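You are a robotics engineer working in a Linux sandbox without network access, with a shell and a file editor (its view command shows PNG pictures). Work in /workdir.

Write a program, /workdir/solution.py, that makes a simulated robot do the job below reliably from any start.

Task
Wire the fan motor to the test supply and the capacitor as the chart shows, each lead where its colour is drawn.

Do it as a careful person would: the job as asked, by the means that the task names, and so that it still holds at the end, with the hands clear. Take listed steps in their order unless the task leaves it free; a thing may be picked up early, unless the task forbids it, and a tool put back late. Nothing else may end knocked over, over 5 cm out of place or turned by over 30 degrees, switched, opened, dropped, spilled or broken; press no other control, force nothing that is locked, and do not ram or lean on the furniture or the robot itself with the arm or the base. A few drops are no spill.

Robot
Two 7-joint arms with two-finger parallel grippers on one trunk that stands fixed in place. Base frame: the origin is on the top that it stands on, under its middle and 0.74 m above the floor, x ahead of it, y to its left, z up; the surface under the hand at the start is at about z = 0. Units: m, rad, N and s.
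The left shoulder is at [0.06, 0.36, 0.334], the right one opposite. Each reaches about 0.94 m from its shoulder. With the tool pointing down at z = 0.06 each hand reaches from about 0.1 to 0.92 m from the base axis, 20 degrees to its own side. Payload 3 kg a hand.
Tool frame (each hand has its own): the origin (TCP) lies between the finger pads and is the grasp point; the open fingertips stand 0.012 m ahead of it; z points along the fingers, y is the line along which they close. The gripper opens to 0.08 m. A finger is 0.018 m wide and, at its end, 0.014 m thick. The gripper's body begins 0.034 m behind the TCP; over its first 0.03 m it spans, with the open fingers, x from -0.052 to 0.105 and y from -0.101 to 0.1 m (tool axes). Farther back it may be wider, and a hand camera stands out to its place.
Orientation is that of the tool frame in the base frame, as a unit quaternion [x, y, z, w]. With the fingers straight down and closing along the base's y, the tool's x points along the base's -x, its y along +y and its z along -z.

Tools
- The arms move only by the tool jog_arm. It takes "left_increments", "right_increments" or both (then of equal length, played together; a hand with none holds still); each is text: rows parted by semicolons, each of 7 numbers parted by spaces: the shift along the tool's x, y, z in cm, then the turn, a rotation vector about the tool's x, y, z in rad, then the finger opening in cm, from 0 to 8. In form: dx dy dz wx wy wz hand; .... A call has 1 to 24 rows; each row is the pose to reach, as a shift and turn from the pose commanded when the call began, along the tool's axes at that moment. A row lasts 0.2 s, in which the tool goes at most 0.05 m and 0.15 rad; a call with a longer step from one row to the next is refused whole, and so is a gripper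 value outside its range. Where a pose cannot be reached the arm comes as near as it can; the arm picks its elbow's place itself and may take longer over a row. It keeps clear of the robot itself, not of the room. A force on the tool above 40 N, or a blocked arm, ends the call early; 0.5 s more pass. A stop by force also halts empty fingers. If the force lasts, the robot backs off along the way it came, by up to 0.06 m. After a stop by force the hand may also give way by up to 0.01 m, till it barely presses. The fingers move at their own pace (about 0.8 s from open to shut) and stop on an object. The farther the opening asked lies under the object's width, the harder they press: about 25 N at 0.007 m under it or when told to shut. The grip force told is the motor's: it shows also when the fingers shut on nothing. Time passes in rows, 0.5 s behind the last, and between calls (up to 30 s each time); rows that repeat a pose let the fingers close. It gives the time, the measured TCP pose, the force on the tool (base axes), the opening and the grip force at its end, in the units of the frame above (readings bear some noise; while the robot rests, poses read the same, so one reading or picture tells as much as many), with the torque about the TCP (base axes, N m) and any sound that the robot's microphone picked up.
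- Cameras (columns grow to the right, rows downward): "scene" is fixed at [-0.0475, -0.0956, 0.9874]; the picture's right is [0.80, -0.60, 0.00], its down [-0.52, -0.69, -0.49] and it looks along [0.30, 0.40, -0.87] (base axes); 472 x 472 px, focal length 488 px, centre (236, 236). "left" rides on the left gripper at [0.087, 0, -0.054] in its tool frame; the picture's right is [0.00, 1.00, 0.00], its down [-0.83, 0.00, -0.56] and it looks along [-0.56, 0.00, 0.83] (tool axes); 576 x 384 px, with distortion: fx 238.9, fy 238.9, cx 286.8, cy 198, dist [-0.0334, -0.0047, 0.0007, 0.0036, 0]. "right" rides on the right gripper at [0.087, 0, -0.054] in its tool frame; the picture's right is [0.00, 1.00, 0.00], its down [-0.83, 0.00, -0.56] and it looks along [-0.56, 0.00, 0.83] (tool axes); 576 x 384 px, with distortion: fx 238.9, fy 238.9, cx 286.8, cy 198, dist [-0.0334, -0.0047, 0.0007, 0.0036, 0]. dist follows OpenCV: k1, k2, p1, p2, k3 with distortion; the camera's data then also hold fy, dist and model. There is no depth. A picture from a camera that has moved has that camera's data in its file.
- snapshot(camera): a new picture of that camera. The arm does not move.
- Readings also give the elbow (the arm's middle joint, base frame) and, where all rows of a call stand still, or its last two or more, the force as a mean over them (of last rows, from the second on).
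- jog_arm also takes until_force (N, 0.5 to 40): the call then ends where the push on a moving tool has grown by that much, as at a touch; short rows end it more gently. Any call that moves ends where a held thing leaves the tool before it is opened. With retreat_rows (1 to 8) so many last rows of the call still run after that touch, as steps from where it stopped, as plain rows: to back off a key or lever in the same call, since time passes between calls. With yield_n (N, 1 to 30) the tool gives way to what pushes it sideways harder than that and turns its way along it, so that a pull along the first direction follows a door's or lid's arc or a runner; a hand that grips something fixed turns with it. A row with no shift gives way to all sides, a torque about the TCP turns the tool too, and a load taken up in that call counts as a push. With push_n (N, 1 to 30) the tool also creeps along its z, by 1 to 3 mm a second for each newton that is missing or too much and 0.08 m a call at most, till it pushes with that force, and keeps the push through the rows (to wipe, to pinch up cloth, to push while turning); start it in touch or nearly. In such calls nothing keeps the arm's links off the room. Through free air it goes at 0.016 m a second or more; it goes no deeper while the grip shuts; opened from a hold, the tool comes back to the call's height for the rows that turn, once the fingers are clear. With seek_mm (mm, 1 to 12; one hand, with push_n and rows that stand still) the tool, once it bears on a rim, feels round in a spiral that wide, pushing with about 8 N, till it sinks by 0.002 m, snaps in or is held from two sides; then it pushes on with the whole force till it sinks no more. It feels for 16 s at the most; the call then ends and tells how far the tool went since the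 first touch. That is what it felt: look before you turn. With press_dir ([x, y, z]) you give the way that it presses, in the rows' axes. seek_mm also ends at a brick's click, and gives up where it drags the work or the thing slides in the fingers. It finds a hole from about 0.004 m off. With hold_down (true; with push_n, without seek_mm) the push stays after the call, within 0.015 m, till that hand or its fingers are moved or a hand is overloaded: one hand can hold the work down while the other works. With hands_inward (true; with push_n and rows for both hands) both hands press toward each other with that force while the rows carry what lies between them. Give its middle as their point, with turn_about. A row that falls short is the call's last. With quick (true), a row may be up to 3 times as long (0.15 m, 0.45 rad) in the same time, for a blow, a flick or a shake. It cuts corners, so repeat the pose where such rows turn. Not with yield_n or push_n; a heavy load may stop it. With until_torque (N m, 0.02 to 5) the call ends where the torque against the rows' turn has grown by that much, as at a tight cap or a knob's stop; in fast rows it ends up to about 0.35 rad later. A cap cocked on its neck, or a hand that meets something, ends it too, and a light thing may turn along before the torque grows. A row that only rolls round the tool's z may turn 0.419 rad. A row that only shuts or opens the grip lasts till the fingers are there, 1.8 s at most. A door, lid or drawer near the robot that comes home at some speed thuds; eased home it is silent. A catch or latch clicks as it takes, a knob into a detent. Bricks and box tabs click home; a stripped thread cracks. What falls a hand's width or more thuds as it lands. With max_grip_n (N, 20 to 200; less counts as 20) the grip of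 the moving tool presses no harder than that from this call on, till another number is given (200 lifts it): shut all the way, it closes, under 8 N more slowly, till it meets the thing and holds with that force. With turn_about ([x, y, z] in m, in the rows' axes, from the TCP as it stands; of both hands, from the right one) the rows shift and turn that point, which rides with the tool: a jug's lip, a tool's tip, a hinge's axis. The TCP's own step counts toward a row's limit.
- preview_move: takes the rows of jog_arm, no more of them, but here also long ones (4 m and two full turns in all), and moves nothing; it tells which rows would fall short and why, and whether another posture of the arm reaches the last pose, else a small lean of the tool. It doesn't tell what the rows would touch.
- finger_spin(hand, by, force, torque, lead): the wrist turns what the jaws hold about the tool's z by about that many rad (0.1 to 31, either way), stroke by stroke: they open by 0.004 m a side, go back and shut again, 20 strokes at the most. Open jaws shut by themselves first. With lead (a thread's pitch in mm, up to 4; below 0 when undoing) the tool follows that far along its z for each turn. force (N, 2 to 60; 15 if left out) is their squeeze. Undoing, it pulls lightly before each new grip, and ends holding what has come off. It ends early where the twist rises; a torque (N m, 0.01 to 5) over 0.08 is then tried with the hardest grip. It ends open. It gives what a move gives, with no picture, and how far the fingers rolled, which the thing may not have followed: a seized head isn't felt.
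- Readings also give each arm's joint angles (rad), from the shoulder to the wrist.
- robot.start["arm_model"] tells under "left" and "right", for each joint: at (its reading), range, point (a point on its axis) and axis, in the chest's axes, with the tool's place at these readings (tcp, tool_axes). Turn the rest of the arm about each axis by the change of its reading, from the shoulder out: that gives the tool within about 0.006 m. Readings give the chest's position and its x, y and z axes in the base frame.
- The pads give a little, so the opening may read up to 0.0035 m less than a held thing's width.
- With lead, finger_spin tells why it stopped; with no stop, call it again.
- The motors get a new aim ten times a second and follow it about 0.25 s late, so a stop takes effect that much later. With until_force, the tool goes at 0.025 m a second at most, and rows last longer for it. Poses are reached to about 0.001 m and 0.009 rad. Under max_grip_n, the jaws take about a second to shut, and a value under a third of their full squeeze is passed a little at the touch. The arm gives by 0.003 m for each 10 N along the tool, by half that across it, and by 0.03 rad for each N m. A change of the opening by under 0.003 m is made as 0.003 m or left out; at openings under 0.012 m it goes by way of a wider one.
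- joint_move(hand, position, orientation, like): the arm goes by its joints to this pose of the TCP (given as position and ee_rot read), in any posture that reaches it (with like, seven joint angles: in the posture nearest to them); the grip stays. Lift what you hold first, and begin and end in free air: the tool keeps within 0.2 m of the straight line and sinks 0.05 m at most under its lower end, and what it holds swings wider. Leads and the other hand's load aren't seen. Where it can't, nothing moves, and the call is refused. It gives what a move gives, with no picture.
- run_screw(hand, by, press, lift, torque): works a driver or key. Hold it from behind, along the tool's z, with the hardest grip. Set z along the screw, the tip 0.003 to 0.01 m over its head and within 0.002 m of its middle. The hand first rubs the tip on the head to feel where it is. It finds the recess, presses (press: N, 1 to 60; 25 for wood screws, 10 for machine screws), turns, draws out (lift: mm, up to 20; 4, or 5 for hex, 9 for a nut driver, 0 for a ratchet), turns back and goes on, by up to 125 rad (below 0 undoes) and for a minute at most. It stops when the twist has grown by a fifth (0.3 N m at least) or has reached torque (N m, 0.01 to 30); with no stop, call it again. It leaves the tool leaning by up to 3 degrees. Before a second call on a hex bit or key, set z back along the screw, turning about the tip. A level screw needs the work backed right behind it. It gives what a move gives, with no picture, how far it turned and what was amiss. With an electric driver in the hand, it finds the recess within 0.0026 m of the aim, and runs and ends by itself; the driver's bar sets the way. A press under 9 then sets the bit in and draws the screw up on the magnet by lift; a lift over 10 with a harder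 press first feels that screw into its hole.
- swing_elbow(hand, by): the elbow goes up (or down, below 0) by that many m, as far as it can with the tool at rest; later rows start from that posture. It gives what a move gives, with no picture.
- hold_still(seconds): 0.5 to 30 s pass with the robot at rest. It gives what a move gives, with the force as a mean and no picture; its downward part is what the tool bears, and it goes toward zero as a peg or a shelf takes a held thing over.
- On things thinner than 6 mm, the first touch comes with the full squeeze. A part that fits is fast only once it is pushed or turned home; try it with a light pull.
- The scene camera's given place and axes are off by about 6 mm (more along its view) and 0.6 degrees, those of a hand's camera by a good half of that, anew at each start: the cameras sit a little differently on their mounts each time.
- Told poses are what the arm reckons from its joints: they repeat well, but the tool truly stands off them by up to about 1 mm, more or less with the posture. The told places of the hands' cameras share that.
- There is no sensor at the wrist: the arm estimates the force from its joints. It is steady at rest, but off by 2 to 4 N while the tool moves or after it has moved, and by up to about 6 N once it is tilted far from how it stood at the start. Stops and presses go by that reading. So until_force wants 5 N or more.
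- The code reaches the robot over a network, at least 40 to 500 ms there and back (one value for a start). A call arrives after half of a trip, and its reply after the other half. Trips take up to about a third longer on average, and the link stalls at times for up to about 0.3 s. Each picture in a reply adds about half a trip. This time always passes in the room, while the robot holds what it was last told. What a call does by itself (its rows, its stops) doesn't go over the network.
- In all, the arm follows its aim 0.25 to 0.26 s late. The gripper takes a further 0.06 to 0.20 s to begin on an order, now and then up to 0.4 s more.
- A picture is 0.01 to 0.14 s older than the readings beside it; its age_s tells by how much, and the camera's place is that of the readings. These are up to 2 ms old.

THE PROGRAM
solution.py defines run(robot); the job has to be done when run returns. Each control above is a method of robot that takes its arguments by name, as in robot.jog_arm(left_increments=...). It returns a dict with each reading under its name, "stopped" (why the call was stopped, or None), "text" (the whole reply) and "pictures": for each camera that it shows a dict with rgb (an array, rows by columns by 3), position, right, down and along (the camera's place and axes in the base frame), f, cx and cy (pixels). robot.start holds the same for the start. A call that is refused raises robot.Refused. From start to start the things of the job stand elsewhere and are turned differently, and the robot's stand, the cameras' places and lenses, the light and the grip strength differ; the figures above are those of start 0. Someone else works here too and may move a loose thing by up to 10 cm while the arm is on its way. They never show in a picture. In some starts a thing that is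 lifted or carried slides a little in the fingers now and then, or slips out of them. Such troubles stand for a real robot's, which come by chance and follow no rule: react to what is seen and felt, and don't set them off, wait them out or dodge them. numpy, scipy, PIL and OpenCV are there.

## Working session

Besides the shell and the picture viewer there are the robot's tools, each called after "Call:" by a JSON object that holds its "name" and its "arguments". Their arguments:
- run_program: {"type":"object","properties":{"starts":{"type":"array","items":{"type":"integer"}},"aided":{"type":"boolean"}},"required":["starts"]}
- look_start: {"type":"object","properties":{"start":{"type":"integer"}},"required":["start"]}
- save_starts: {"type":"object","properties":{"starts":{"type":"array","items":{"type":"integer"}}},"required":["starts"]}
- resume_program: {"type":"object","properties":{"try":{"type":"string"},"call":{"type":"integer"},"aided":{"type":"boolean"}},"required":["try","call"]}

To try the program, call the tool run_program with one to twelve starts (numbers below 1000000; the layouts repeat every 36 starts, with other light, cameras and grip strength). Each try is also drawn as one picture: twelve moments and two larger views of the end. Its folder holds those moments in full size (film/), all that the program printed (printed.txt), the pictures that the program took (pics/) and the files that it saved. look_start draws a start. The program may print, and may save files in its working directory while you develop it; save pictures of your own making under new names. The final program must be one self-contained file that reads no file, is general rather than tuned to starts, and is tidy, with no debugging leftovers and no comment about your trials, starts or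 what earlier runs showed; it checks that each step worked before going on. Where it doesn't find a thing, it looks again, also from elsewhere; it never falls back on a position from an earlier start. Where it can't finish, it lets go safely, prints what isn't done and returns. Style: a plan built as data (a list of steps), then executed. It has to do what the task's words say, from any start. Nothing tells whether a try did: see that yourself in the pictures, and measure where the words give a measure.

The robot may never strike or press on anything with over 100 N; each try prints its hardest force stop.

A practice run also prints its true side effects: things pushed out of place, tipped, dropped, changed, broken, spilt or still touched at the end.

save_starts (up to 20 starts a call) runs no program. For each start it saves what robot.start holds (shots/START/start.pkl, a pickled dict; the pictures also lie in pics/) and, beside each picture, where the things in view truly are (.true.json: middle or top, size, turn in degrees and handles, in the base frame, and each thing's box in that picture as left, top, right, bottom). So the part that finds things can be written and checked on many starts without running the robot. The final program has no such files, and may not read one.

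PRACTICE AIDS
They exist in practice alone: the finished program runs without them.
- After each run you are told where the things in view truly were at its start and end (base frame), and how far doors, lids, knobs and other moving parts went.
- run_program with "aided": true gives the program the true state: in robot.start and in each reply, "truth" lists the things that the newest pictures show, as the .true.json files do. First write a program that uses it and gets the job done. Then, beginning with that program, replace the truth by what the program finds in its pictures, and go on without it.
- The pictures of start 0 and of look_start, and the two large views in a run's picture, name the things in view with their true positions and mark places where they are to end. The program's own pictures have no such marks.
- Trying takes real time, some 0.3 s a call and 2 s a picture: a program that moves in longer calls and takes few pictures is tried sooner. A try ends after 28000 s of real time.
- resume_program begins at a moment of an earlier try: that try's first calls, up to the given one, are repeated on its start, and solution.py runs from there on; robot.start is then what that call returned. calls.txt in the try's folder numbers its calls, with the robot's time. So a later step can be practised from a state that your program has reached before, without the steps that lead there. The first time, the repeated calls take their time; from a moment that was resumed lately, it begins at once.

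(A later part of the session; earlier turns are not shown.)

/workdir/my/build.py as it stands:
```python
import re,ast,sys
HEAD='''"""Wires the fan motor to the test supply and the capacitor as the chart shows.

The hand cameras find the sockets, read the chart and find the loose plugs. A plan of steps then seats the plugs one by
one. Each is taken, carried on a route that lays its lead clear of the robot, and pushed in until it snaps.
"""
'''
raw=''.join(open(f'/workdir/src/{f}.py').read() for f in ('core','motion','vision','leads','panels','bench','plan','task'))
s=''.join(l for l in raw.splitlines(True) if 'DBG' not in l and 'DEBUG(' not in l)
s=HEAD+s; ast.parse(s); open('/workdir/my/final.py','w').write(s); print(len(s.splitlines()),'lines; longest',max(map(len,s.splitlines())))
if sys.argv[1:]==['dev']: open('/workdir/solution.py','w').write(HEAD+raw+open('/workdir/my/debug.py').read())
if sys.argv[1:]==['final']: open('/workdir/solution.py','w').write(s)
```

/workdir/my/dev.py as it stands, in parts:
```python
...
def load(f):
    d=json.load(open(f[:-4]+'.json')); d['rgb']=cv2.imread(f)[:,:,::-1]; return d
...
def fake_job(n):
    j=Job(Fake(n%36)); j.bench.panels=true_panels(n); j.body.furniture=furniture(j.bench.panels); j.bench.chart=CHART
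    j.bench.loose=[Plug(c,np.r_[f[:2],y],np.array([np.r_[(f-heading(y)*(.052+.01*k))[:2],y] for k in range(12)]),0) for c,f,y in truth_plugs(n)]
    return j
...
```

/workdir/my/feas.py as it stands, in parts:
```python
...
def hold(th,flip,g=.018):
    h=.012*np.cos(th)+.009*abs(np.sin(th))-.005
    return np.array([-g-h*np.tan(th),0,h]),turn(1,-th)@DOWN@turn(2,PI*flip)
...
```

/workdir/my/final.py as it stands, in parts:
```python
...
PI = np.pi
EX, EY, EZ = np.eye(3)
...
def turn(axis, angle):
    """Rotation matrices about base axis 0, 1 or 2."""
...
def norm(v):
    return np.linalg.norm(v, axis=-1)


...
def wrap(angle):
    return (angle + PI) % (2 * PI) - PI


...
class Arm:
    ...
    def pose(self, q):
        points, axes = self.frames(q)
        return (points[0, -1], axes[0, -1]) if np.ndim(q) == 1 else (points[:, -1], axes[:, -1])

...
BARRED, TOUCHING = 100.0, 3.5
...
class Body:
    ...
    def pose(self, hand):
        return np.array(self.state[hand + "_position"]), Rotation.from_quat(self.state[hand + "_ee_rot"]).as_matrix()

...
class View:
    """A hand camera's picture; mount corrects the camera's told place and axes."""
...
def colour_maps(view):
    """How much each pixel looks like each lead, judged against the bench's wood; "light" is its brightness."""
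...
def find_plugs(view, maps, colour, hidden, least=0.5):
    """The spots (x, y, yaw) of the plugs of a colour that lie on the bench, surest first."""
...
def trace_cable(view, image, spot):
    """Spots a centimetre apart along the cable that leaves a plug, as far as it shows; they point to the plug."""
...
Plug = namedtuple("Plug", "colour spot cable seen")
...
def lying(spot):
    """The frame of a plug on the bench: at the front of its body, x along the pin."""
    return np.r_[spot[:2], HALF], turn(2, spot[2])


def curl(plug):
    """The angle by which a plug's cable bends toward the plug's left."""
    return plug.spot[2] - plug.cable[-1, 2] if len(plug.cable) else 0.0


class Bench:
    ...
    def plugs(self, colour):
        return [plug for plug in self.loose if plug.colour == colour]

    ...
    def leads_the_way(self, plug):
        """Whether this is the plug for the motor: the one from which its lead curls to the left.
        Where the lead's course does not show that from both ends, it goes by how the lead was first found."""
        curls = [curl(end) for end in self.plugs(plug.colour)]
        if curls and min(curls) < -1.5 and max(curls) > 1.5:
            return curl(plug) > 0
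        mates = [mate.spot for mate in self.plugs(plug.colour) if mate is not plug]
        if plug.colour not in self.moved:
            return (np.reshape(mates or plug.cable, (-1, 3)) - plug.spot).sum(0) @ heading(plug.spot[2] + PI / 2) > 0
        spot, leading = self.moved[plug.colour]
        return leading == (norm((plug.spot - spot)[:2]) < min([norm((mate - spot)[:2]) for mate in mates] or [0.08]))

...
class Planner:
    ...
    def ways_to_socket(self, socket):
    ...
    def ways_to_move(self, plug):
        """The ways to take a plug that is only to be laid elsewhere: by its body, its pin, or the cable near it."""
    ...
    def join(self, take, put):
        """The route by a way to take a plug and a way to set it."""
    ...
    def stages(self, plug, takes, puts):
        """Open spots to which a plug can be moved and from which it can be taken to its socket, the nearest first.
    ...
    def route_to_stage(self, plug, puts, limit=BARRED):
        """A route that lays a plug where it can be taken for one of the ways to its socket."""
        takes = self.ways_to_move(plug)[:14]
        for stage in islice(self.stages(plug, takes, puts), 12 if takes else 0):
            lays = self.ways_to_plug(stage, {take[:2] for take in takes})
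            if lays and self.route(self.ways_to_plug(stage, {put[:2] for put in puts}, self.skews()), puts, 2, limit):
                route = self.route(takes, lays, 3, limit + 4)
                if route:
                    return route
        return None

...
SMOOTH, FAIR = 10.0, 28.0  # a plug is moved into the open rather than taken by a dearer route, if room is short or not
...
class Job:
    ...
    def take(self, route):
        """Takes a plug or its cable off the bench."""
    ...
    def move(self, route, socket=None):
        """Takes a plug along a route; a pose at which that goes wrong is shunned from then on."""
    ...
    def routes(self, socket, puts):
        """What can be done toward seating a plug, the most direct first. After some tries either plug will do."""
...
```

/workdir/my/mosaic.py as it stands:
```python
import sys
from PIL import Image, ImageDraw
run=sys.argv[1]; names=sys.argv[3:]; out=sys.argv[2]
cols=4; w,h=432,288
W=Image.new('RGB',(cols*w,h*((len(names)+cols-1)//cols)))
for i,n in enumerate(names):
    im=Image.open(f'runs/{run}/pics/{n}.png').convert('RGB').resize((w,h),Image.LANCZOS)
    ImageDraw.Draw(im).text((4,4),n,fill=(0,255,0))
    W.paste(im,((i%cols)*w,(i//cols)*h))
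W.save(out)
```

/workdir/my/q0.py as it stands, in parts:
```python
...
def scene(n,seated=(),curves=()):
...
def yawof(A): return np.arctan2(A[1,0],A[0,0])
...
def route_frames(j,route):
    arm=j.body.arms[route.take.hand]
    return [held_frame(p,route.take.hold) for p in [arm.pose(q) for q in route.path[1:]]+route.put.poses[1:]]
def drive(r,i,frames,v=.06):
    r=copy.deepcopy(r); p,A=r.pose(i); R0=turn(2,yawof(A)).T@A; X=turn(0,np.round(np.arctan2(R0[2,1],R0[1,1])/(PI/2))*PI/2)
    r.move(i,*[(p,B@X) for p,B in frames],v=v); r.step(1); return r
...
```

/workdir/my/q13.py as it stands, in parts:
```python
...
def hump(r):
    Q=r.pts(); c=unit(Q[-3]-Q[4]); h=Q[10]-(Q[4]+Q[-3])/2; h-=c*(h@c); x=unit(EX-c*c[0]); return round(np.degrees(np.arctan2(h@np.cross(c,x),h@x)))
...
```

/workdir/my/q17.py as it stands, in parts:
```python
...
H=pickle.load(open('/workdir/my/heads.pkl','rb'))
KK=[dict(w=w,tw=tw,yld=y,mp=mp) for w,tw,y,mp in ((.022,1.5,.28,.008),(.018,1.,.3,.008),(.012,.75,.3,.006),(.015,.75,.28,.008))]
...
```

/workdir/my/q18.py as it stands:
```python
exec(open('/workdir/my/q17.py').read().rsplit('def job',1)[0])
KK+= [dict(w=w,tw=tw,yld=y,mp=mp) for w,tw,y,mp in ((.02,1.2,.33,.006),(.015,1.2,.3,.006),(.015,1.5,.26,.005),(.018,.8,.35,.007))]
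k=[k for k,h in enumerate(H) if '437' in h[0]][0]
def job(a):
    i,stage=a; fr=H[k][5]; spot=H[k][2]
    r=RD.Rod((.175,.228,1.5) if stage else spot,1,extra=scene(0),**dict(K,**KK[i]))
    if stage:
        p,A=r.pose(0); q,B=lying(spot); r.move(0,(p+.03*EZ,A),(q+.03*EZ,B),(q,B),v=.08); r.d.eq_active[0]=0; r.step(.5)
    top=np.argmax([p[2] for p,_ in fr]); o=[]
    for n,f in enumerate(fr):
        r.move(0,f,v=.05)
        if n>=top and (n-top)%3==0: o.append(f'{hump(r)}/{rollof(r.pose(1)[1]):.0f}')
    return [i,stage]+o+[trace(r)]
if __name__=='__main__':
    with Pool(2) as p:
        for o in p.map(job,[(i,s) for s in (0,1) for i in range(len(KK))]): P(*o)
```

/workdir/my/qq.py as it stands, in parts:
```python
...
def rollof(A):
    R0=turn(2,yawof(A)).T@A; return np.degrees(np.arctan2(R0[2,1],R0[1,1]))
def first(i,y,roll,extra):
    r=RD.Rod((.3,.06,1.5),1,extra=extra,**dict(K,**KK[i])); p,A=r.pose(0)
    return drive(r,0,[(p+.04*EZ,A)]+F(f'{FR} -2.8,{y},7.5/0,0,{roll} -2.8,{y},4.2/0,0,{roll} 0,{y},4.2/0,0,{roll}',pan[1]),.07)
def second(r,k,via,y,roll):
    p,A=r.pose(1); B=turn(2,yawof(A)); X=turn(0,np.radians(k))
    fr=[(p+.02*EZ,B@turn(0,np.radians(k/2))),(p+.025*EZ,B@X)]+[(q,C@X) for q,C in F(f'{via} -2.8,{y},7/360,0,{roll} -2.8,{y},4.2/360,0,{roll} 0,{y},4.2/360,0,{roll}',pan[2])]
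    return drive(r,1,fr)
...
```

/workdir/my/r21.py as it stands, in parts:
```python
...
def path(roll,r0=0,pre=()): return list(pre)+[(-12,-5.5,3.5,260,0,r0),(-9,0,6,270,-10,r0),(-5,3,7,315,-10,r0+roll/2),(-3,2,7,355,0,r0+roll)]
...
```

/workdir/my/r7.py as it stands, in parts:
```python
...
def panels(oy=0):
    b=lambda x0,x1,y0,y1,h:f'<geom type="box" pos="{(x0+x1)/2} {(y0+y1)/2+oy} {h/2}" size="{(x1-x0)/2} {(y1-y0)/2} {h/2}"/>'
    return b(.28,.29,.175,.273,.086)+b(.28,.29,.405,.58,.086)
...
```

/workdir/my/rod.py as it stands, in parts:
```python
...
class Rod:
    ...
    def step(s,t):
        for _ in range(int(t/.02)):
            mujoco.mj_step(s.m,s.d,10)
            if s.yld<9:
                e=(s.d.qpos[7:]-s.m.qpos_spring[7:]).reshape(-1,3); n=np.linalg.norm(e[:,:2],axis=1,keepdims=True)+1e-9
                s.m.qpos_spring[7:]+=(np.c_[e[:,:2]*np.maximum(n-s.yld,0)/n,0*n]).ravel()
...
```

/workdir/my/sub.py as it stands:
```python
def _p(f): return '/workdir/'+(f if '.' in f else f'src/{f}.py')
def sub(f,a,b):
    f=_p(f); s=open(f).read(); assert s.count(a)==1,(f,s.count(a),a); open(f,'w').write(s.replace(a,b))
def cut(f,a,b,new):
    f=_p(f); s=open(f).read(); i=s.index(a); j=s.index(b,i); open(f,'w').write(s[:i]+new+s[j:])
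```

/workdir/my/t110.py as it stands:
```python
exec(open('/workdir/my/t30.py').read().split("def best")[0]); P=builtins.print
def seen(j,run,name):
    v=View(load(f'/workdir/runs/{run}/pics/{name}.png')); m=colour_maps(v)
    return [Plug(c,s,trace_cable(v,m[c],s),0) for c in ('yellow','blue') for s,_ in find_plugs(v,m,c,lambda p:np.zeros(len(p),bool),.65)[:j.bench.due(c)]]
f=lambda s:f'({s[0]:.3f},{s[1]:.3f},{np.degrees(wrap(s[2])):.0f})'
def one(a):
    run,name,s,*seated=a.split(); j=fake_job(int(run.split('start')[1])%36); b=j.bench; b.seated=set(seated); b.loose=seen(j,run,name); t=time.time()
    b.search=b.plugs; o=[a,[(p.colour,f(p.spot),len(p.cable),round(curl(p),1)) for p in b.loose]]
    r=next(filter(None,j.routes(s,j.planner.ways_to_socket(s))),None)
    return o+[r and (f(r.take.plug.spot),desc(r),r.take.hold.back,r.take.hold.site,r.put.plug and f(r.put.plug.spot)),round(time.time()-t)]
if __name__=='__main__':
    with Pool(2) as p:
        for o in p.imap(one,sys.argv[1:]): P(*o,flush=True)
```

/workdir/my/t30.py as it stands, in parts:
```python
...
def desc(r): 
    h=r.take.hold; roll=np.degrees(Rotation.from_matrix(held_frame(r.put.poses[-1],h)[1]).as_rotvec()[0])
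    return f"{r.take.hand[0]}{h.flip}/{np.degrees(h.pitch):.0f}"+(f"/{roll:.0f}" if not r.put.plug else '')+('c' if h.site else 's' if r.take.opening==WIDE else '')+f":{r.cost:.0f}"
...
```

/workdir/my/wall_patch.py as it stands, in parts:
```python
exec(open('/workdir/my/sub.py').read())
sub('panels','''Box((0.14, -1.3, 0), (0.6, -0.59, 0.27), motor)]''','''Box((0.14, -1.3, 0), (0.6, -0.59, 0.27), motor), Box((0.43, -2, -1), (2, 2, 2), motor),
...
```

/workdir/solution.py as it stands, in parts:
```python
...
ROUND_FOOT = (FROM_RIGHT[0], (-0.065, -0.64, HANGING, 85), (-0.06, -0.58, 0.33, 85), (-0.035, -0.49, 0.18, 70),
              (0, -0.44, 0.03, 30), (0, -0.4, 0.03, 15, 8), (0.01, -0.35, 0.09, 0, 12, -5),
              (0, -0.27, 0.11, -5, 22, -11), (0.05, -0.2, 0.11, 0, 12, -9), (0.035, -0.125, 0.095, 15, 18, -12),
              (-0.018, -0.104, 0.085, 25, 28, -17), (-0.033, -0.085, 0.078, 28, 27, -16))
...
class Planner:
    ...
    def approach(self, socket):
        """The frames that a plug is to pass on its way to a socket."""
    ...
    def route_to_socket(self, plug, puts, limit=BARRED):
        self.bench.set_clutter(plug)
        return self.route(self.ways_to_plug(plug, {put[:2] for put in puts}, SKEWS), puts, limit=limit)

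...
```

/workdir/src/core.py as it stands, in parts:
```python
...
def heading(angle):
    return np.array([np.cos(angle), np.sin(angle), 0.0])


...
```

View /workdir/my/z.png

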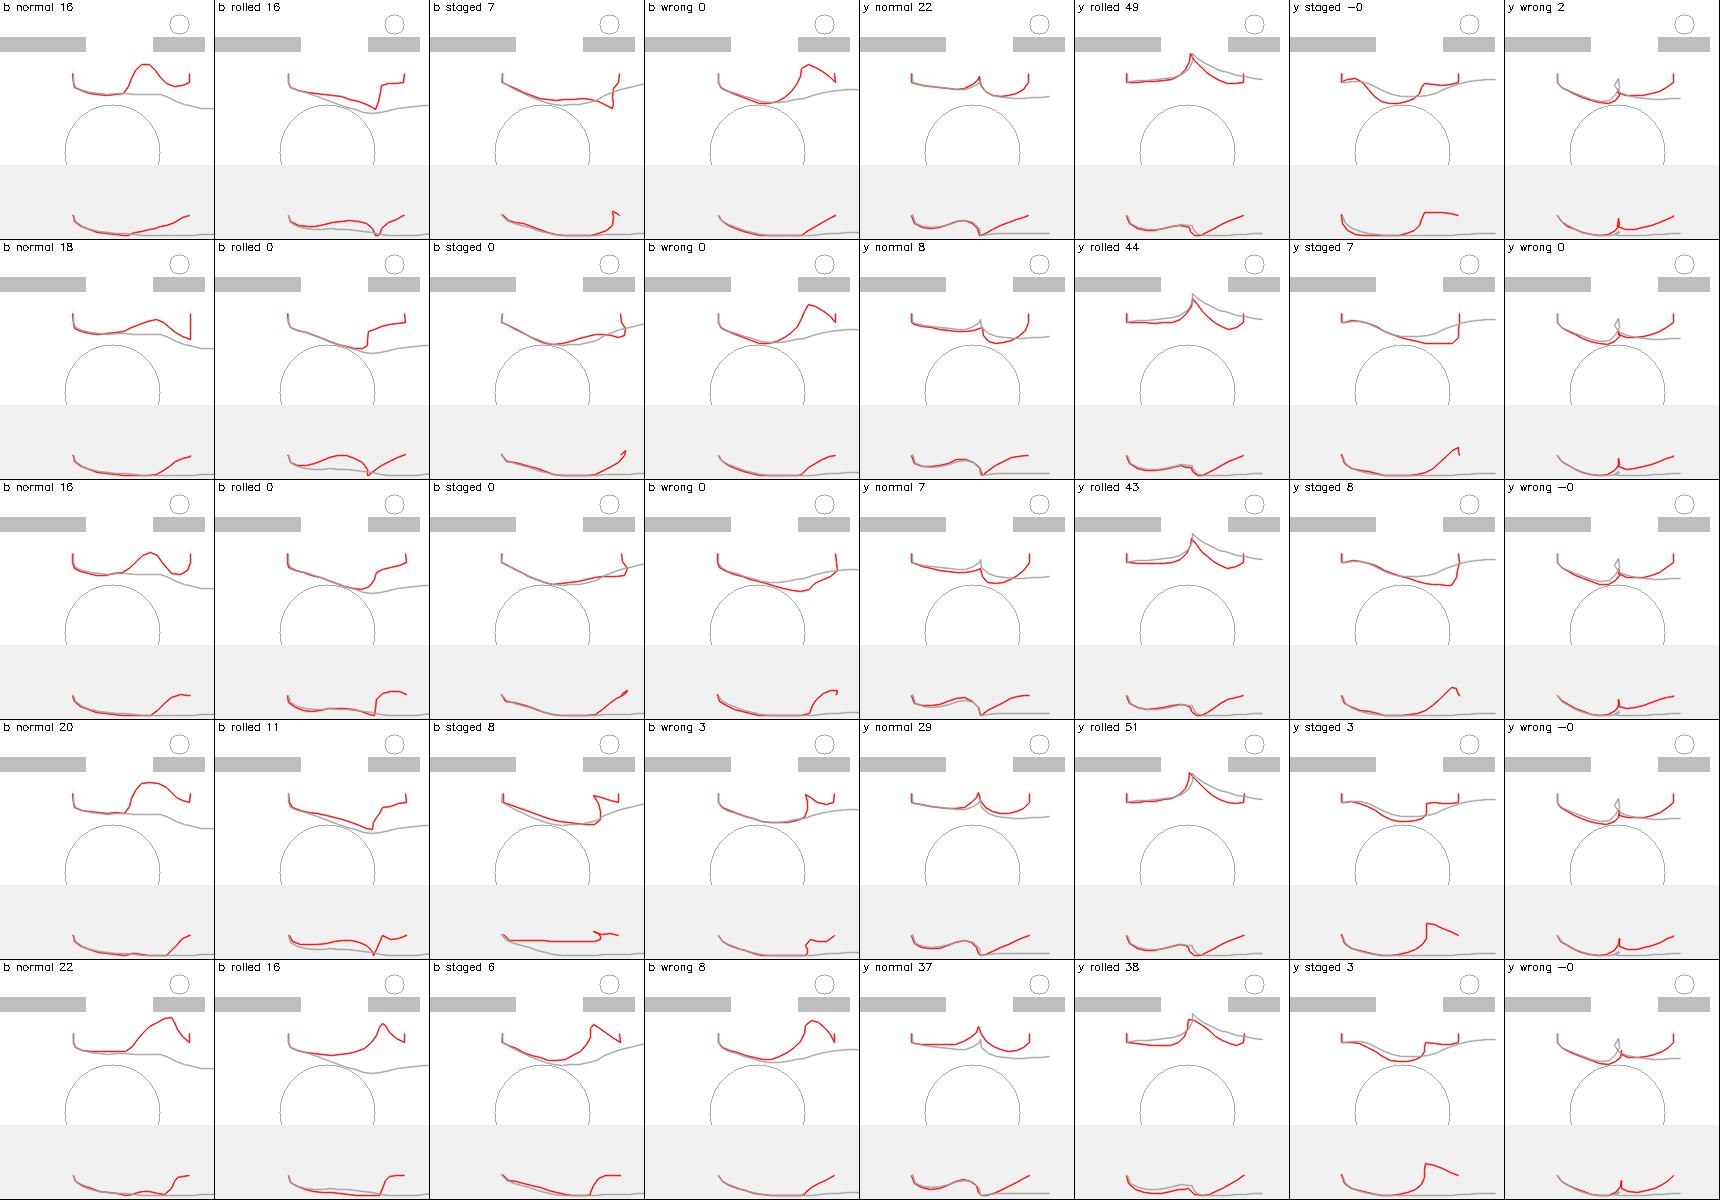

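```bash
cd /workdir && cat > my/q21.py <<'E'
exec(open('/workdir/my/q18.py').read().rsplit('def job',1)[0])
fr=H[k][5]; top=np.argmax([p[2] for p,_ in fr])
def job(a):
    i,back,side,yaw=a; s0=np.array([.18,.0+back,PI/2])-(0,.04,0); s0[0]=.2
    r=RD.Rod(s0,1,extra=scene(0),**dict(K,**KK[i]))
    p,A=r.pose(0); q,B=lying(s0+(-side,-back,np.radians(yaw))); r.move(0,(p+.03*EZ,A),(q+.03*EZ,B),(q,B),v=.1); r.d.eq_active[0]=0; r.step(.3)
    p,A=r.pose(0); r.move(0,(p+.035*EZ,A),*fr[top:],v=.08)
    return f'{hump(r)}/{rollof(r.pose(1)[1]):.0f}'
if __name__=='__main__':
    for n in range(36):
        j=fake_job(n); b=j.bench
        P(n,*[f'{c[0]}({p.spot[0]:.2f},{p.spot[1]:.2f},{np.degrees(p.spot[2]):.0f})' for c in ('yellow','blue') for p in sorted(b.plugs(c),key=b.leads_the_way)[-1:]],end=' | ')
    P()
    with Pool(2) as p:
        for back in (.05,.1,.15,.2):
            for side in (-.06,0,.04):
                P(back,side,'|',*[f'{y}: '+' '.join(p.map(job,[(i,back,side,y) for i in (3,5)]))+' |' for y in (-45,0,45)],flush=True)
E
export OMP_NUM_THREADS=1; time timeout 500 python my/q21.py
```

```text
0 y(0.17,0.09,67) b(0.21,0.25,127) | 1 y(0.12,0.26,124) b(0.34,0.11,121) | 2 y(0.15,0.06,87) b(0.25,0.09,81) | 3 b(0.34,0.13,102) | 4 y(0.16,0.17,83) b(0.36,0.05,56) | 5 b(0.35,0.08,58) | 6 y(0.22,0.17,118) b(0.42,0.07,66) | 7 y(0.19,0.10,83) b(0.35,0.12,71) | 8 y(0.20,0.11,122) b(0.38,0.12,97) | 9 | 10 y(0.15,0.22,74) b(0.25,0.14,95) | 11 y(0.10,0.14,106) b(0.35,0.05,78) | 12 y(0.22,0.19,59) b(0.42,0.11,102) | 13 b(0.35,0.10,98) | 14 b(0.37,0.07,76) | 15 y(0.22,0.06,57) b(0.38,0.15,120) | 16 y(0.11,0.23,116) b(0.20,0.17,117) | 17 y(0.10,0.22,123) b(0.43,0.17,122) | 18 y(0.22,0.12,72) b(0.39,0.11,104) | 19 y(0.21,0.24,56) b(0.42,0.11,86) | 20 y(0.16,0.25,112) | 21 b(0.42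,0.10,87) | 22 b(0.46,0.13,86) | 23 y(0.20,0.08,58) b(0.31,0.15,82) | 24 y(0.22,0.11,86) b(0.31,0.11,52) | 25 | 26 y(0.19,0.25,115) b(0.42,0.15,82) | 27 y(0.11,0.21,54) b(0.36,0.17,80) | 28 y(0.17,0.15,113) b(0.41,0.11,109) | 29 y(0.04,0.24,84) b(0.26,0.18,94) | 30 y(0.22,0.10,118) b(0.36,0.12,94) | 31 y(0.19,0.19,123) b(0.39,0.13,54) | 32 y(0.15,0.24,115) b(0.24,0.12,50) | 33 b(0.22,0.17,71) | 34 b(0.38,0.14,97) | 35 y(0.23,0.21,88) b(0.33,0.09,97) | 
0.05 -0.06 | -45: -5/-90 4/-0 | 0: -28/-180 -152/0 | 45: -175/-180 -150/-0 |
0.05 0 | -45: -21/-90 0/-0 | 0: -11/-90 3/-73 | 45: -29/-180 -156/-0 |
0.05 0.04 | -45: -27/-90 -1/-0 | 0: -23/-90 4/0 | 45: -13/-90 3/-69 |
0.1 -0.06 | -45: -40/180 2/-50 | 0: -36/-180 -158/0 | 45: -176/-180 -57/90 |
0.1 0 | -45: -22/180 4/-83 | 0: -25/-180 5/-70 | 45: -178/-180 -147/0 |
0.1 0.04 | -45: -28/-180 7/-15 | 0: -33/-180 5/-28 | 45: -173/180 -151/-0 |
0.15 -0.06 | -45: -43/180 -157/-0 | 0: -177/180 -60/90 | 45: -104/-9 -71/0 |
0.15 0 | -45: -40/180 -154/-0 | 0: -178/180 -73/90 | 45: 169/180 -170/180 |
0.15 0.04 | -45: -41/-180 -154/0 | 0: 171/180 -81/90 | 45: 165/180 -106/-140 |
0.2 -0.06 | -45: -8/-0 -21/-180 | 0: -169/180 -5/177 | 45: -45/-0 -168/-180 |
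0.2 0 | -45: -176/180 -145/-0 | 0: -170/-180 -24/107 | 45: -158/-180 -155/-159 |
0.2 0.04 | -45: -165/180 -95/0 | 0: -159/-180 -178/180 | 45: -129/-90 -121/-98 |
real	2m16.283s
user	4m11.924s
sys	0m0.206s
```

```bash
cd /workdir && cat > my/t114.py <<'E'
# first sighting of the yellow and blue leads per layout, from real runs
exec(open('/workdir/my/t30.py').read().split("def best")[0]); P=builtins.print
import glob,os,pickle
def one(n):
    ds=[d for d in sorted(glob.glob('/workdir/runs/06[78]_*')+glob.glob('/workdir/runs/07[123]_*')) if int(d.split('start')[1])%36==n]
    fs=[f for f in sorted(glob.glob(ds[-1]+'/pics/*left.png'))][6:10]; out={}
    for f in fs:
        v=View(load(f)); m=colour_maps(v)
        for c in ('yellow','blue'):
            if c in out and min(len(p[2]) for p in out[c])>20: continue
            L=[(c,s,trace_cable(v,m[c],s),0) for s,_ in find_plugs(v,m,c,lambda p:np.zeros(len(p),bool),.65)[:2]]
            if len(L)==2 and (c not in out or all(min(norm(a[1][:2]-b[1][:2]) for b in out[c])<.01 for a in L) and sum(len(p[2]) for p in L)>sum(len(p[2]) for p in out[c])): out[c]=L
    return n,out
if __name__=='__main__':
    with Pool(2) as p: R=dict(p.map(one,[1,5,6,12,13,14,16,17,19,20,21,22,25,26,28,31,34,35,10,27,29]))
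    pickle.dump(R,open('/workdir/my/firsts.pkl','wb'))
    for n,o in R.items(): P(n,*[f'{c[0]}({s[0]:.2f},{s[1]:.2f},{np.degrees(s[2]):.0f}){len(cb)}' for L in o.values() for c,s,cb,_ in L])
E
cat > my/t115.py <<'E'
exec(open('/workdir/my/t110.py').read().split("def seen")[0])
import pickle
f=lambda s:f'({s[0]:.3f},{s[1]:.3f},{np.degrees(wrap(s[2])):.0f})'
R=pickle.load(open('/workdir/my/firsts.pkl','rb'))
def one(a):
    global FAIR
    n,*fair=a.split(); n=int(n); j=fake_job(n); b=j.bench; t=time.time()
    if fair: FAIR=float(fair[0])
    b.loose=[p for p in b.loose if p.colour not in R[n]]+[Plug(*p) for L in R[n].values() for p in L]; b.search=b.plugs
    if min(p.spot[0] for p in b.plugs('blue'))<b.panels[1,0]-.02: b.loose=b.plugs('yellow')
    r=next(filter(None,j.routes('LINK',j.planner.ways_to_socket('LINK'))),None)
    return [a,r and (f(r.take.plug.spot),desc(r),r.take.hold.site and np.round(r.take.hold.site,2).tolist(),r.put.plug and f(r.put.plug.spot)),round(time.time()-t)]
if __name__=='__main__':
    with Pool(2) as p:
        for o in p.imap(one,sys.argv[1:]): P(*o,flush=True)
E
export OMP_NUM_THREADS=1; time python my/t114.py; time timeout 400 python my/t115.py "5 100" "5 28" "1 28" "13 28" 16 17 19 20 26 31 35 12 14 21 22 25 34
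```

```text
1 b(0.29,0.08,119)23 b(0.34,0.11,120)28 y(0.08,0.22,125)28 y(0.13,0.25,125)28
5 b(0.31,0.11,57)28 b(0.36,0.08,56)28 y(0.09,0.21,114)28 y(0.14,0.23,113)28
6 y(0.18,0.14,118)28 y(0.22,0.16,118)28 b(0.38,0.09,66)28 b(0.43,0.07,65)18
12 y(0.17,0.22,60)12 y(0.22,0.19,57)8 b(0.37,0.10,102)14 b(0.42,0.11,100)13
13 b(0.30,0.09,95)28 b(0.35,0.10,95)28 y(0.12,0.23,124)28 y(0.16,0.26,124)28
14 y(0.04,0.21,102)15 y(0.10,0.22,102)19 b(0.32,0.08,76)0 b(0.37,0.07,72)0
16 b(0.20,0.17,118)28 b(0.16,0.15,116)28 y(0.11,0.22,117)28 y(0.06,0.20,122)28
17 y(0.06,0.19,123)28 y(0.11,0.21,124)28 b(0.44,0.16,119)28 b(0.39,0.14,120)28
19 y(0.17,0.26,56)15 y(0.21,0.24,55)15 b(0.37,0.12,85)27 b(0.42,0.11,83)28
20 b(0.35,0.11,92)26 b(0.40,0.11,92)0 y(0.16,0.25,113)28 y(0.11,0.23,112)28
21 b(0.37,0.10,84)26 b(0.42,0.10,83)2 y(0.07,0.18,121)13 y(0.12,0.21,120)16
22 b(0.45,0.12,84)25 b(0.40,0.13,87)21 y(0.15,0.17,116)13 y(0.11,0.15,117)12
25 y(0.17,0.06,116)28 y(0.21,0.08,116)28 b(0.34,0.04,74)28 b(0.39,0.05,75)26
26 b(0.36,0.16,82)28 b(0.42,0.15,81)28 y(0.14,0.23,116)28 y(0.19,0.25,116)28
28 b(0.36,0.09,105)23 b(0.41,0.11,105)0 y(0.13,0.13,112)12 y(0.18,0.15,111)12
31 b(0.35,0.16,50)28 b(0.39,0.13,54)28 y(0.14,0.16,123)11 y(0.18,0.19,124)15
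34 y(0.15,0.11,57)12 y(0.20,0.08,55)12 b(0.33,0.14,96)6 b(0.38,0.14,96)7
35 y(0.18,0.21,87)28 y(0.23,0.21,88)28 b(0.28,0.09,94)28 b(0.33,0.10,95)28
10 y(0.15,0.22,75)28 y(0.10,0.23,75)28 b(0.20,0.13,95)17 b(0.25,0.14,95)9
27 b(0.31,0.18,77)28 b(0.36,0.17,76)28 y(0.07,0.24,53)28 y(0.11,0.21,53)28
29 b(0.21,0.18,94)17 b(0.26,0.18,94)14 y(-0.01,0.25,84)28 y(0.04,0.24,84)28
5 100 ('(0.136,0.231,113)', 'l1/20/-20s:23', None, None) 56
5 28 ('(0.136,0.231,113)', 'l1/20/-20s:23', None, None) 56
1 28 ('(0.126,0.254,125)', 'r0/0c:7', [-0.06, -0.0, 0.08], '(0.170,0.110,120)') 47
13 28 ('(0.165,0.259,124)', 'l0/0c:13', [-0.19, 0.02, -1.42], '(0.195,0.135,120)') 16
16 ('(0.108,0.224,117)', 'l1/20/-20s:21', None, None) 43
17 ('(0.105,0.214,124)', 'l1/20/-20s:19', None, None) 45
19 ('(0.212,0.235,55)', 'l1/0c:14', [-0.06, -0.0, 0.15], '(0.195,0.110,60)') 18
20 ('(0.159,0.245,113)', 'l0/-15c:9', [-0.16, -0.0, -0.22], '(0.195,0.185,90)') 13
26 ('(0.186,0.249,116)', 'l1/15c:8', [-0.14, -0.01, 0.0], '(0.195,0.110,120)') 11
31 ('(0.185,0.191,124)', 'l1/35/-25s:20', None, None) 28
35 ('(0.234,0.209,88)', 'l1/15c:8', [-0.08, -0.0, 0.15], '(0.195,0.085,90)') 12
12 ('(0.218,0.193,57)', 'r0/20:7', None, '(0.195,0.110,60)') 51
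14 ('(0.096,0.217,102)', 'l1/40:5', None, '(0.195,0.110,90)') 74
21 ('(0.121,0.207,120)', 'l1/40:3', None, '(0.195,0.110,120)') 68
22 ('(0.155,0.172,116)', 'l1/20/-20s:17', None, None) 39
25 ('(0.214,0.079,116)', 'r1/0/30:14', None, None) 32
34 ('(0.195,0.080,55)', 'l1/20/-20:12', None, None) 41
real	0m27.936s
user	0m49.866s
sys	0m1.069s

real	5m31.439s
user	10m3.386s
sys	0m35.313s
```

```bash
cd /workdir && for r in 068_start365 071_start377; do ls runs/$r/pics | grep png | sed -n 9,18p | tr '\n' ' '; echo; done; cat > my/q22.py <<'E'
exec(open('/workdir/my/q18.py').read().rsplit('def job',1)[0])
fr=H[k][5]; top=np.argmax([p[2] for p,_ in fr])
def job(a):
    i,seg,goal=a; s0=np.array([.136,.228,np.radians(113)])
    r=RD.Rod(s0,1,extra=scene(0),**dict(K,**KK[i])); keep=r.body[1]; e=0
    if seg is not None: r.body[1]=r.m.eq_obj2id[1]=r.ids[seg]; e=1
    p,A=r.pose(e); p0,A0=lying(s0); q0,B0=lying(np.array(goal)*[1,1,PI/180]); q,B=q0+B0@A0.T@(p-p0),B0@A0.T@A
    r.move(e,(p+.03*EZ,A),(q+.03*EZ,B),(q,B),v=.1); r.d.eq_active[e]=0; r.body[1]=r.m.eq_obj2id[1]=keep; r.step(.3)
    p,A=r.pose(0); B=turn(2,yawof(A)); r2=drive(r,0,[(p+.035*EZ,B)]+fr[top:],.08)
    return f'{hump(r2)}/{rollof(r2.pose(1)[1]):.0f}'
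if __name__=='__main__':
    with Pool(2) as p:
        for goal in ((.17,.02,90),(.17,.02,60),(.195,.06,60),(.18,.085,90),(.17,.085,120)):
            P(goal,'|',*[f'{seg}: '+' '.join(p.map(job,[(i,seg,goal) for i in (3,5)]))+' |' for seg in (None,1,3,6,9)],flush=True)
E
export OMP_NUM_THREADS=1; time timeout 500 python my/q22.py
```

```text
037_left.png 041_left.png 045_left.png 051_left.png 062_left.png 067_left.png 112_left.png 120_right.png 148_left.png 155_right.png 
035_left.png 039_left.png 043_left.png 048_left.png 116_left.png 125_right.png 149_left.png 154_left.png 207_left.png 215_right.png 
(0.17, 0.02, 90) | None: -172/180 -49/90 | 1: -150/180 -163/180 | 3: -154/180 -112/-0 | 6: -31/-180 -149/-0 | 9: -11/-90 -147/-0 |
(0.17, 0.02, 60) | None: -162/180 -103/0 | 1: -83/-180 -117/-0 | 3: -154/180 -107/-0 | 6: -178/180 -136/-0 | 9: -179/180 -135/-0 |
(0.195, 0.06, 60) | None: -176/180 -143/-0 | 1: -177/180 -140/-0 | 3: -168/180 -119/-0 | 6: -177/180 -136/-0 | 9: -178/180 -135/-0 |
(0.18, 0.085, 90) | None: -177/180 -131/-1 | 1: 172/180 -134/-0 | 3: -167/180 -140/-0 | 6: -45/180 2/-0 | 9: -38/180 -151/-0 |
(0.17, 0.085, 120) | None: 172/-180 -179/180 | 1: 161/-180 -139/-0 | 3: -167/-180 -152/-0 | 6: -33/-180 3/-83 | 9: -39/-180 3/0 |
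real	1m38.736s
user	3m5.247s
sys	0m0.162s
```

```bash
cd /workdir && python - <<'E'
exec(open('/workdir/my/sub.py').read())
sub('bench','''        if plug.colour not in self.moved:
            return''','''        abreast = any(norm((mate - plug.spot)[:2]) < 0.07 and abs(wrap(mate - plug.spot)[2]) < 0.5 for mate in mates)
        if abreast or plug.colour not in self.moved:
            return''')
sub('bench','''        Where the lead's course does not show that from both ends, it goes by how the lead was first found."""''','''        Where the lead's course does not show that from both ends, it goes by how the plugs lie, or lay at first."""''')
sub('plan','''        """A route that lays a plug where it can be taken for one of the ways to its socket."""
        takes = self.ways_to_move(plug)[:14]
        for stage in islice(self.stages(plug, takes, puts), 12 if takes else 0):
''','''        """A route that lays a plug where it can be taken for one of the ways to its socket.
        Pushing a plug far back sets a bend in its lead that later rolls it over, so that is a last resort."""
        takes = self.ways_to_move(plug)[:14]
        for stage in islice(self.stages(plug, takes, puts), 12 if takes else 0):
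            if limit < BARRED and (plug.spot - stage.spot) @ heading(plug.spot[2]) > 0.16:
                continue
''')
E
grep -n "def heading" -A3 src/core.py; grep -n "def wrap" -A3 src/core.py; python my/build.py; export OMP_NUM_THREADS=1; timeout 300 python my/t115.py "5 16" 29 & sleep 1; python - <<'E'
exec(open('/workdir/my/t110.py').read().split("def one")[0])
j=fake_job(13); b=j.bench; b.loose=seen(j,'071_start373','062_left'); b.moved['yellow']=(np.array([.195,.135,2.09]),True)
P([(f(p.spot),round(curl(p),1),b.leads_the_way(p)) for p in b.plugs('yellow')])
E
wait
```

```text
50:def heading(angle):
51-    return np.array([np.cos(angle), np.sin(angle), 0.0])
52-
53-
54:def wrap(angle):
55-    return (angle + PI) % (2 * PI) - PI
56-
57-
1970 lines; longest 120
[('(0.171,0.120,103)', np.float64(0.1), np.False_), ('(0.208,0.134,98)', np.float64(-0.6), np.True_)]
5 16 ('(0.136,0.231,113)', 'r0/0:6', None, '(0.170,0.110,60)') 81
29 ('(0.042,0.244,84)', 'l0/20s:13', None, '(0.345,0.135,90)') 62
```

```bash
cd /workdir && python my/mosaic.py 072_start425 my/z1.png $(ls runs/072_start425/pics | grep png | sed 's/.png//' | sed -n 10,21p); python - <<'E'
exec(open('/workdir/my/t110.py').read().split("def one")[0])
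import glob,os
for run in ('072_start425','067_start387','073_start442'):
    j=fake_job(29)
    for fn in sorted(glob.glob(f'/workdir/runs/{run}/pics/*.png'))[10:19]:
        n=os.path.basename(fn)[:-4]; P(run,n,[(f(p.spot)) for p in seen(j,run,n) if p.colour=='yellow'])
E
```

```text
072_start425 056_left ['(-0.011,0.250,84)', '(0.042,0.244,84)']
072_start425 067_left ['(0.041,0.244,83)']
072_start425 096_left ['(0.346,0.144,72)']
072_start425 100_left ['(0.079,0.159,141)', '(0.354,0.141,69)']
072_start425 104_left ['(0.350,0.141,71)']
072_start425 152_left ['(0.096,0.188,-106)']
072_start425 161_right ['(0.096,0.195,-108)']
072_start425 171_right ['(0.144,0.177,-105)']
072_start425 175_right ['(0.144,0.175,-104)']
067_start387 057_left ['(0.066,0.242,53)', '(0.108,0.211,53)']
067_start387 067_right ['(0.066,0.237,53)', '(0.104,0.206,53)']
067_start387 091_right ['(0.174,0.126,89)']
067_start387 099_left ['(0.077,0.194,94)', '(0.174,0.132,88)']
067_start387 106_left ['(0.078,0.194,95)', '(0.174,0.131,91)']
067_start387 151_left ['(0.099,0.190,-102)']
067_start387 160_right ['(0.099,0.191,-102)']
067_start387 170_right ['(0.146,0.176,-103)']
067_start387 176_right ['(0.146,0.174,-102)']
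073_start442 058_right ['(0.100,0.237,74)', '(0.152,0.223,74)']
073_start442 080_right ['(0.325,0.136,58)']
073_start442 088_left ['(0.121,0.202,117)', '(0.326,0.135,56)']
073_start442 095_left ['(0.327,0.133,57)']
073_start442 137_left ['(0.113,0.186,-112)']
073_start442 145_right ['(0.109,0.191,-112)']
073_start442 155_right ['(0.144,0.171,-107)']
073_start442 159_right ['(0.145,0.172,-106)']
073_start442 193_left []
```

```bash
cd /workdir && cp -r src bak/src_074 && python my/build.py final && cp solution.py bak/solution_074_final.py
cat > my/q23.py <<'E'
exec(open('/workdir/my/q18.py').read().rsplit('def job',1)[0])
BASE=np.array([list(s)+[0]*(6-len(s)) for s in ROUND_FOOT],float)
def setup(c):
    j=fake_job(27); b=j.bench; s='LINK' if c=='yellow' else 'START'; b.seated=set() if c=='yellow' else {'LINK','FEED'}
    Hd=Plug(c,np.array([.33,.135,1.2] if c=='yellow' else [.42,.165,1.1]),np.zeros((0,3)),0); b.loose=[Hd]
    return j,s,j.planner.route_to_socket(Hd,j.planner.ways_to_socket(s))
def pair(c): return setup(c)[2]
def job(a):
    global ROUND_FOOT
    X,routes=a; ROUND_FOOT=[tuple(x) for x in X]; out=[]; score=0; M={}
    for c,r0 in zip(('yellow','blue'),routes):
        j=fake_job(27); b=j.bench; s='LINK' if c=='yellow' else 'START'; b.seated=set() if c=='yellow' else {'LINK','FEED'}; b.loose=[r0.take.plug]
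        r=j.planner.join(r0.take,r0.put._replace(via=j.planner.approach(s))); out.append(f'{c[0]} cost {r.cost:.0f}')
        if r.cost>50: return 999,out
        score+=2*r.cost; fr=route_frames(j,r)
        for i in (3,5,7):
            m=RD.Rod(r.take.plug.spot,1,extra=scene(27) if c=='yellow' else scene(27,(.245,.47),[M[i]]),**dict(K,**KK[i])); m.move(0,*fr,v=.08); m.step(.3); p,A=m.pose(1)
            out.append(f'({p[0]*1e3:.0f},{p[1]*1e3:.0f},{np.degrees(yawof(A)):.0f}) {hump(m)}/{rollof(A):.0f}')
            score+=(max(130-p[0]*1e3,0)+max(p[1]*1e3-(185 if c=='yellow' else 150),0))/3+30*(abs(hump(m))>60)
            if c=='yellow': M[i]=second(m,0,'-6,-7,6/315',2,40).pts()
    return score,out
if __name__=='__main__':
    g=np.random.default_rng(0); t0=time.time()
    with Pool(2) as p:
        routes=p.map(pair,('yellow','blue')); pickle.dump(routes,open('/workdir/my/q23r.pkl','wb')); best,o=job((BASE,routes)); P('base',round(best),*o,flush=True); X=BASE
        while time.time()-t0<2700:
            C=[X+g.normal(size=X.shape)*[.012,.015,.01,12,5,6]*(g.random(X.shape)<.3)*(np.arange(len(X))<10)[:,None]*(np.arange(len(X))>0)[:,None] for _ in range(4)]
            for Y in C: Y[:3,:3]=BASE[:3,:3]; Y[:,2]=Y[:,2].clip(.03)
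            for Y,(s,o) in zip(C,p.map(job,[(Y,routes) for Y in C],1)):
                P(round(s),*o,flush=True)
                if s<best: best,X=s,Y; P('BEST',round(s),X.round(3).tolist(),flush=True)
E
export OMP_NUM_THREADS=1; nohup python my/q23.py > my/q23.log 2>&1 &
sleep 20; cat my/q23.log
```

```text
1970 lines; longest 120
```

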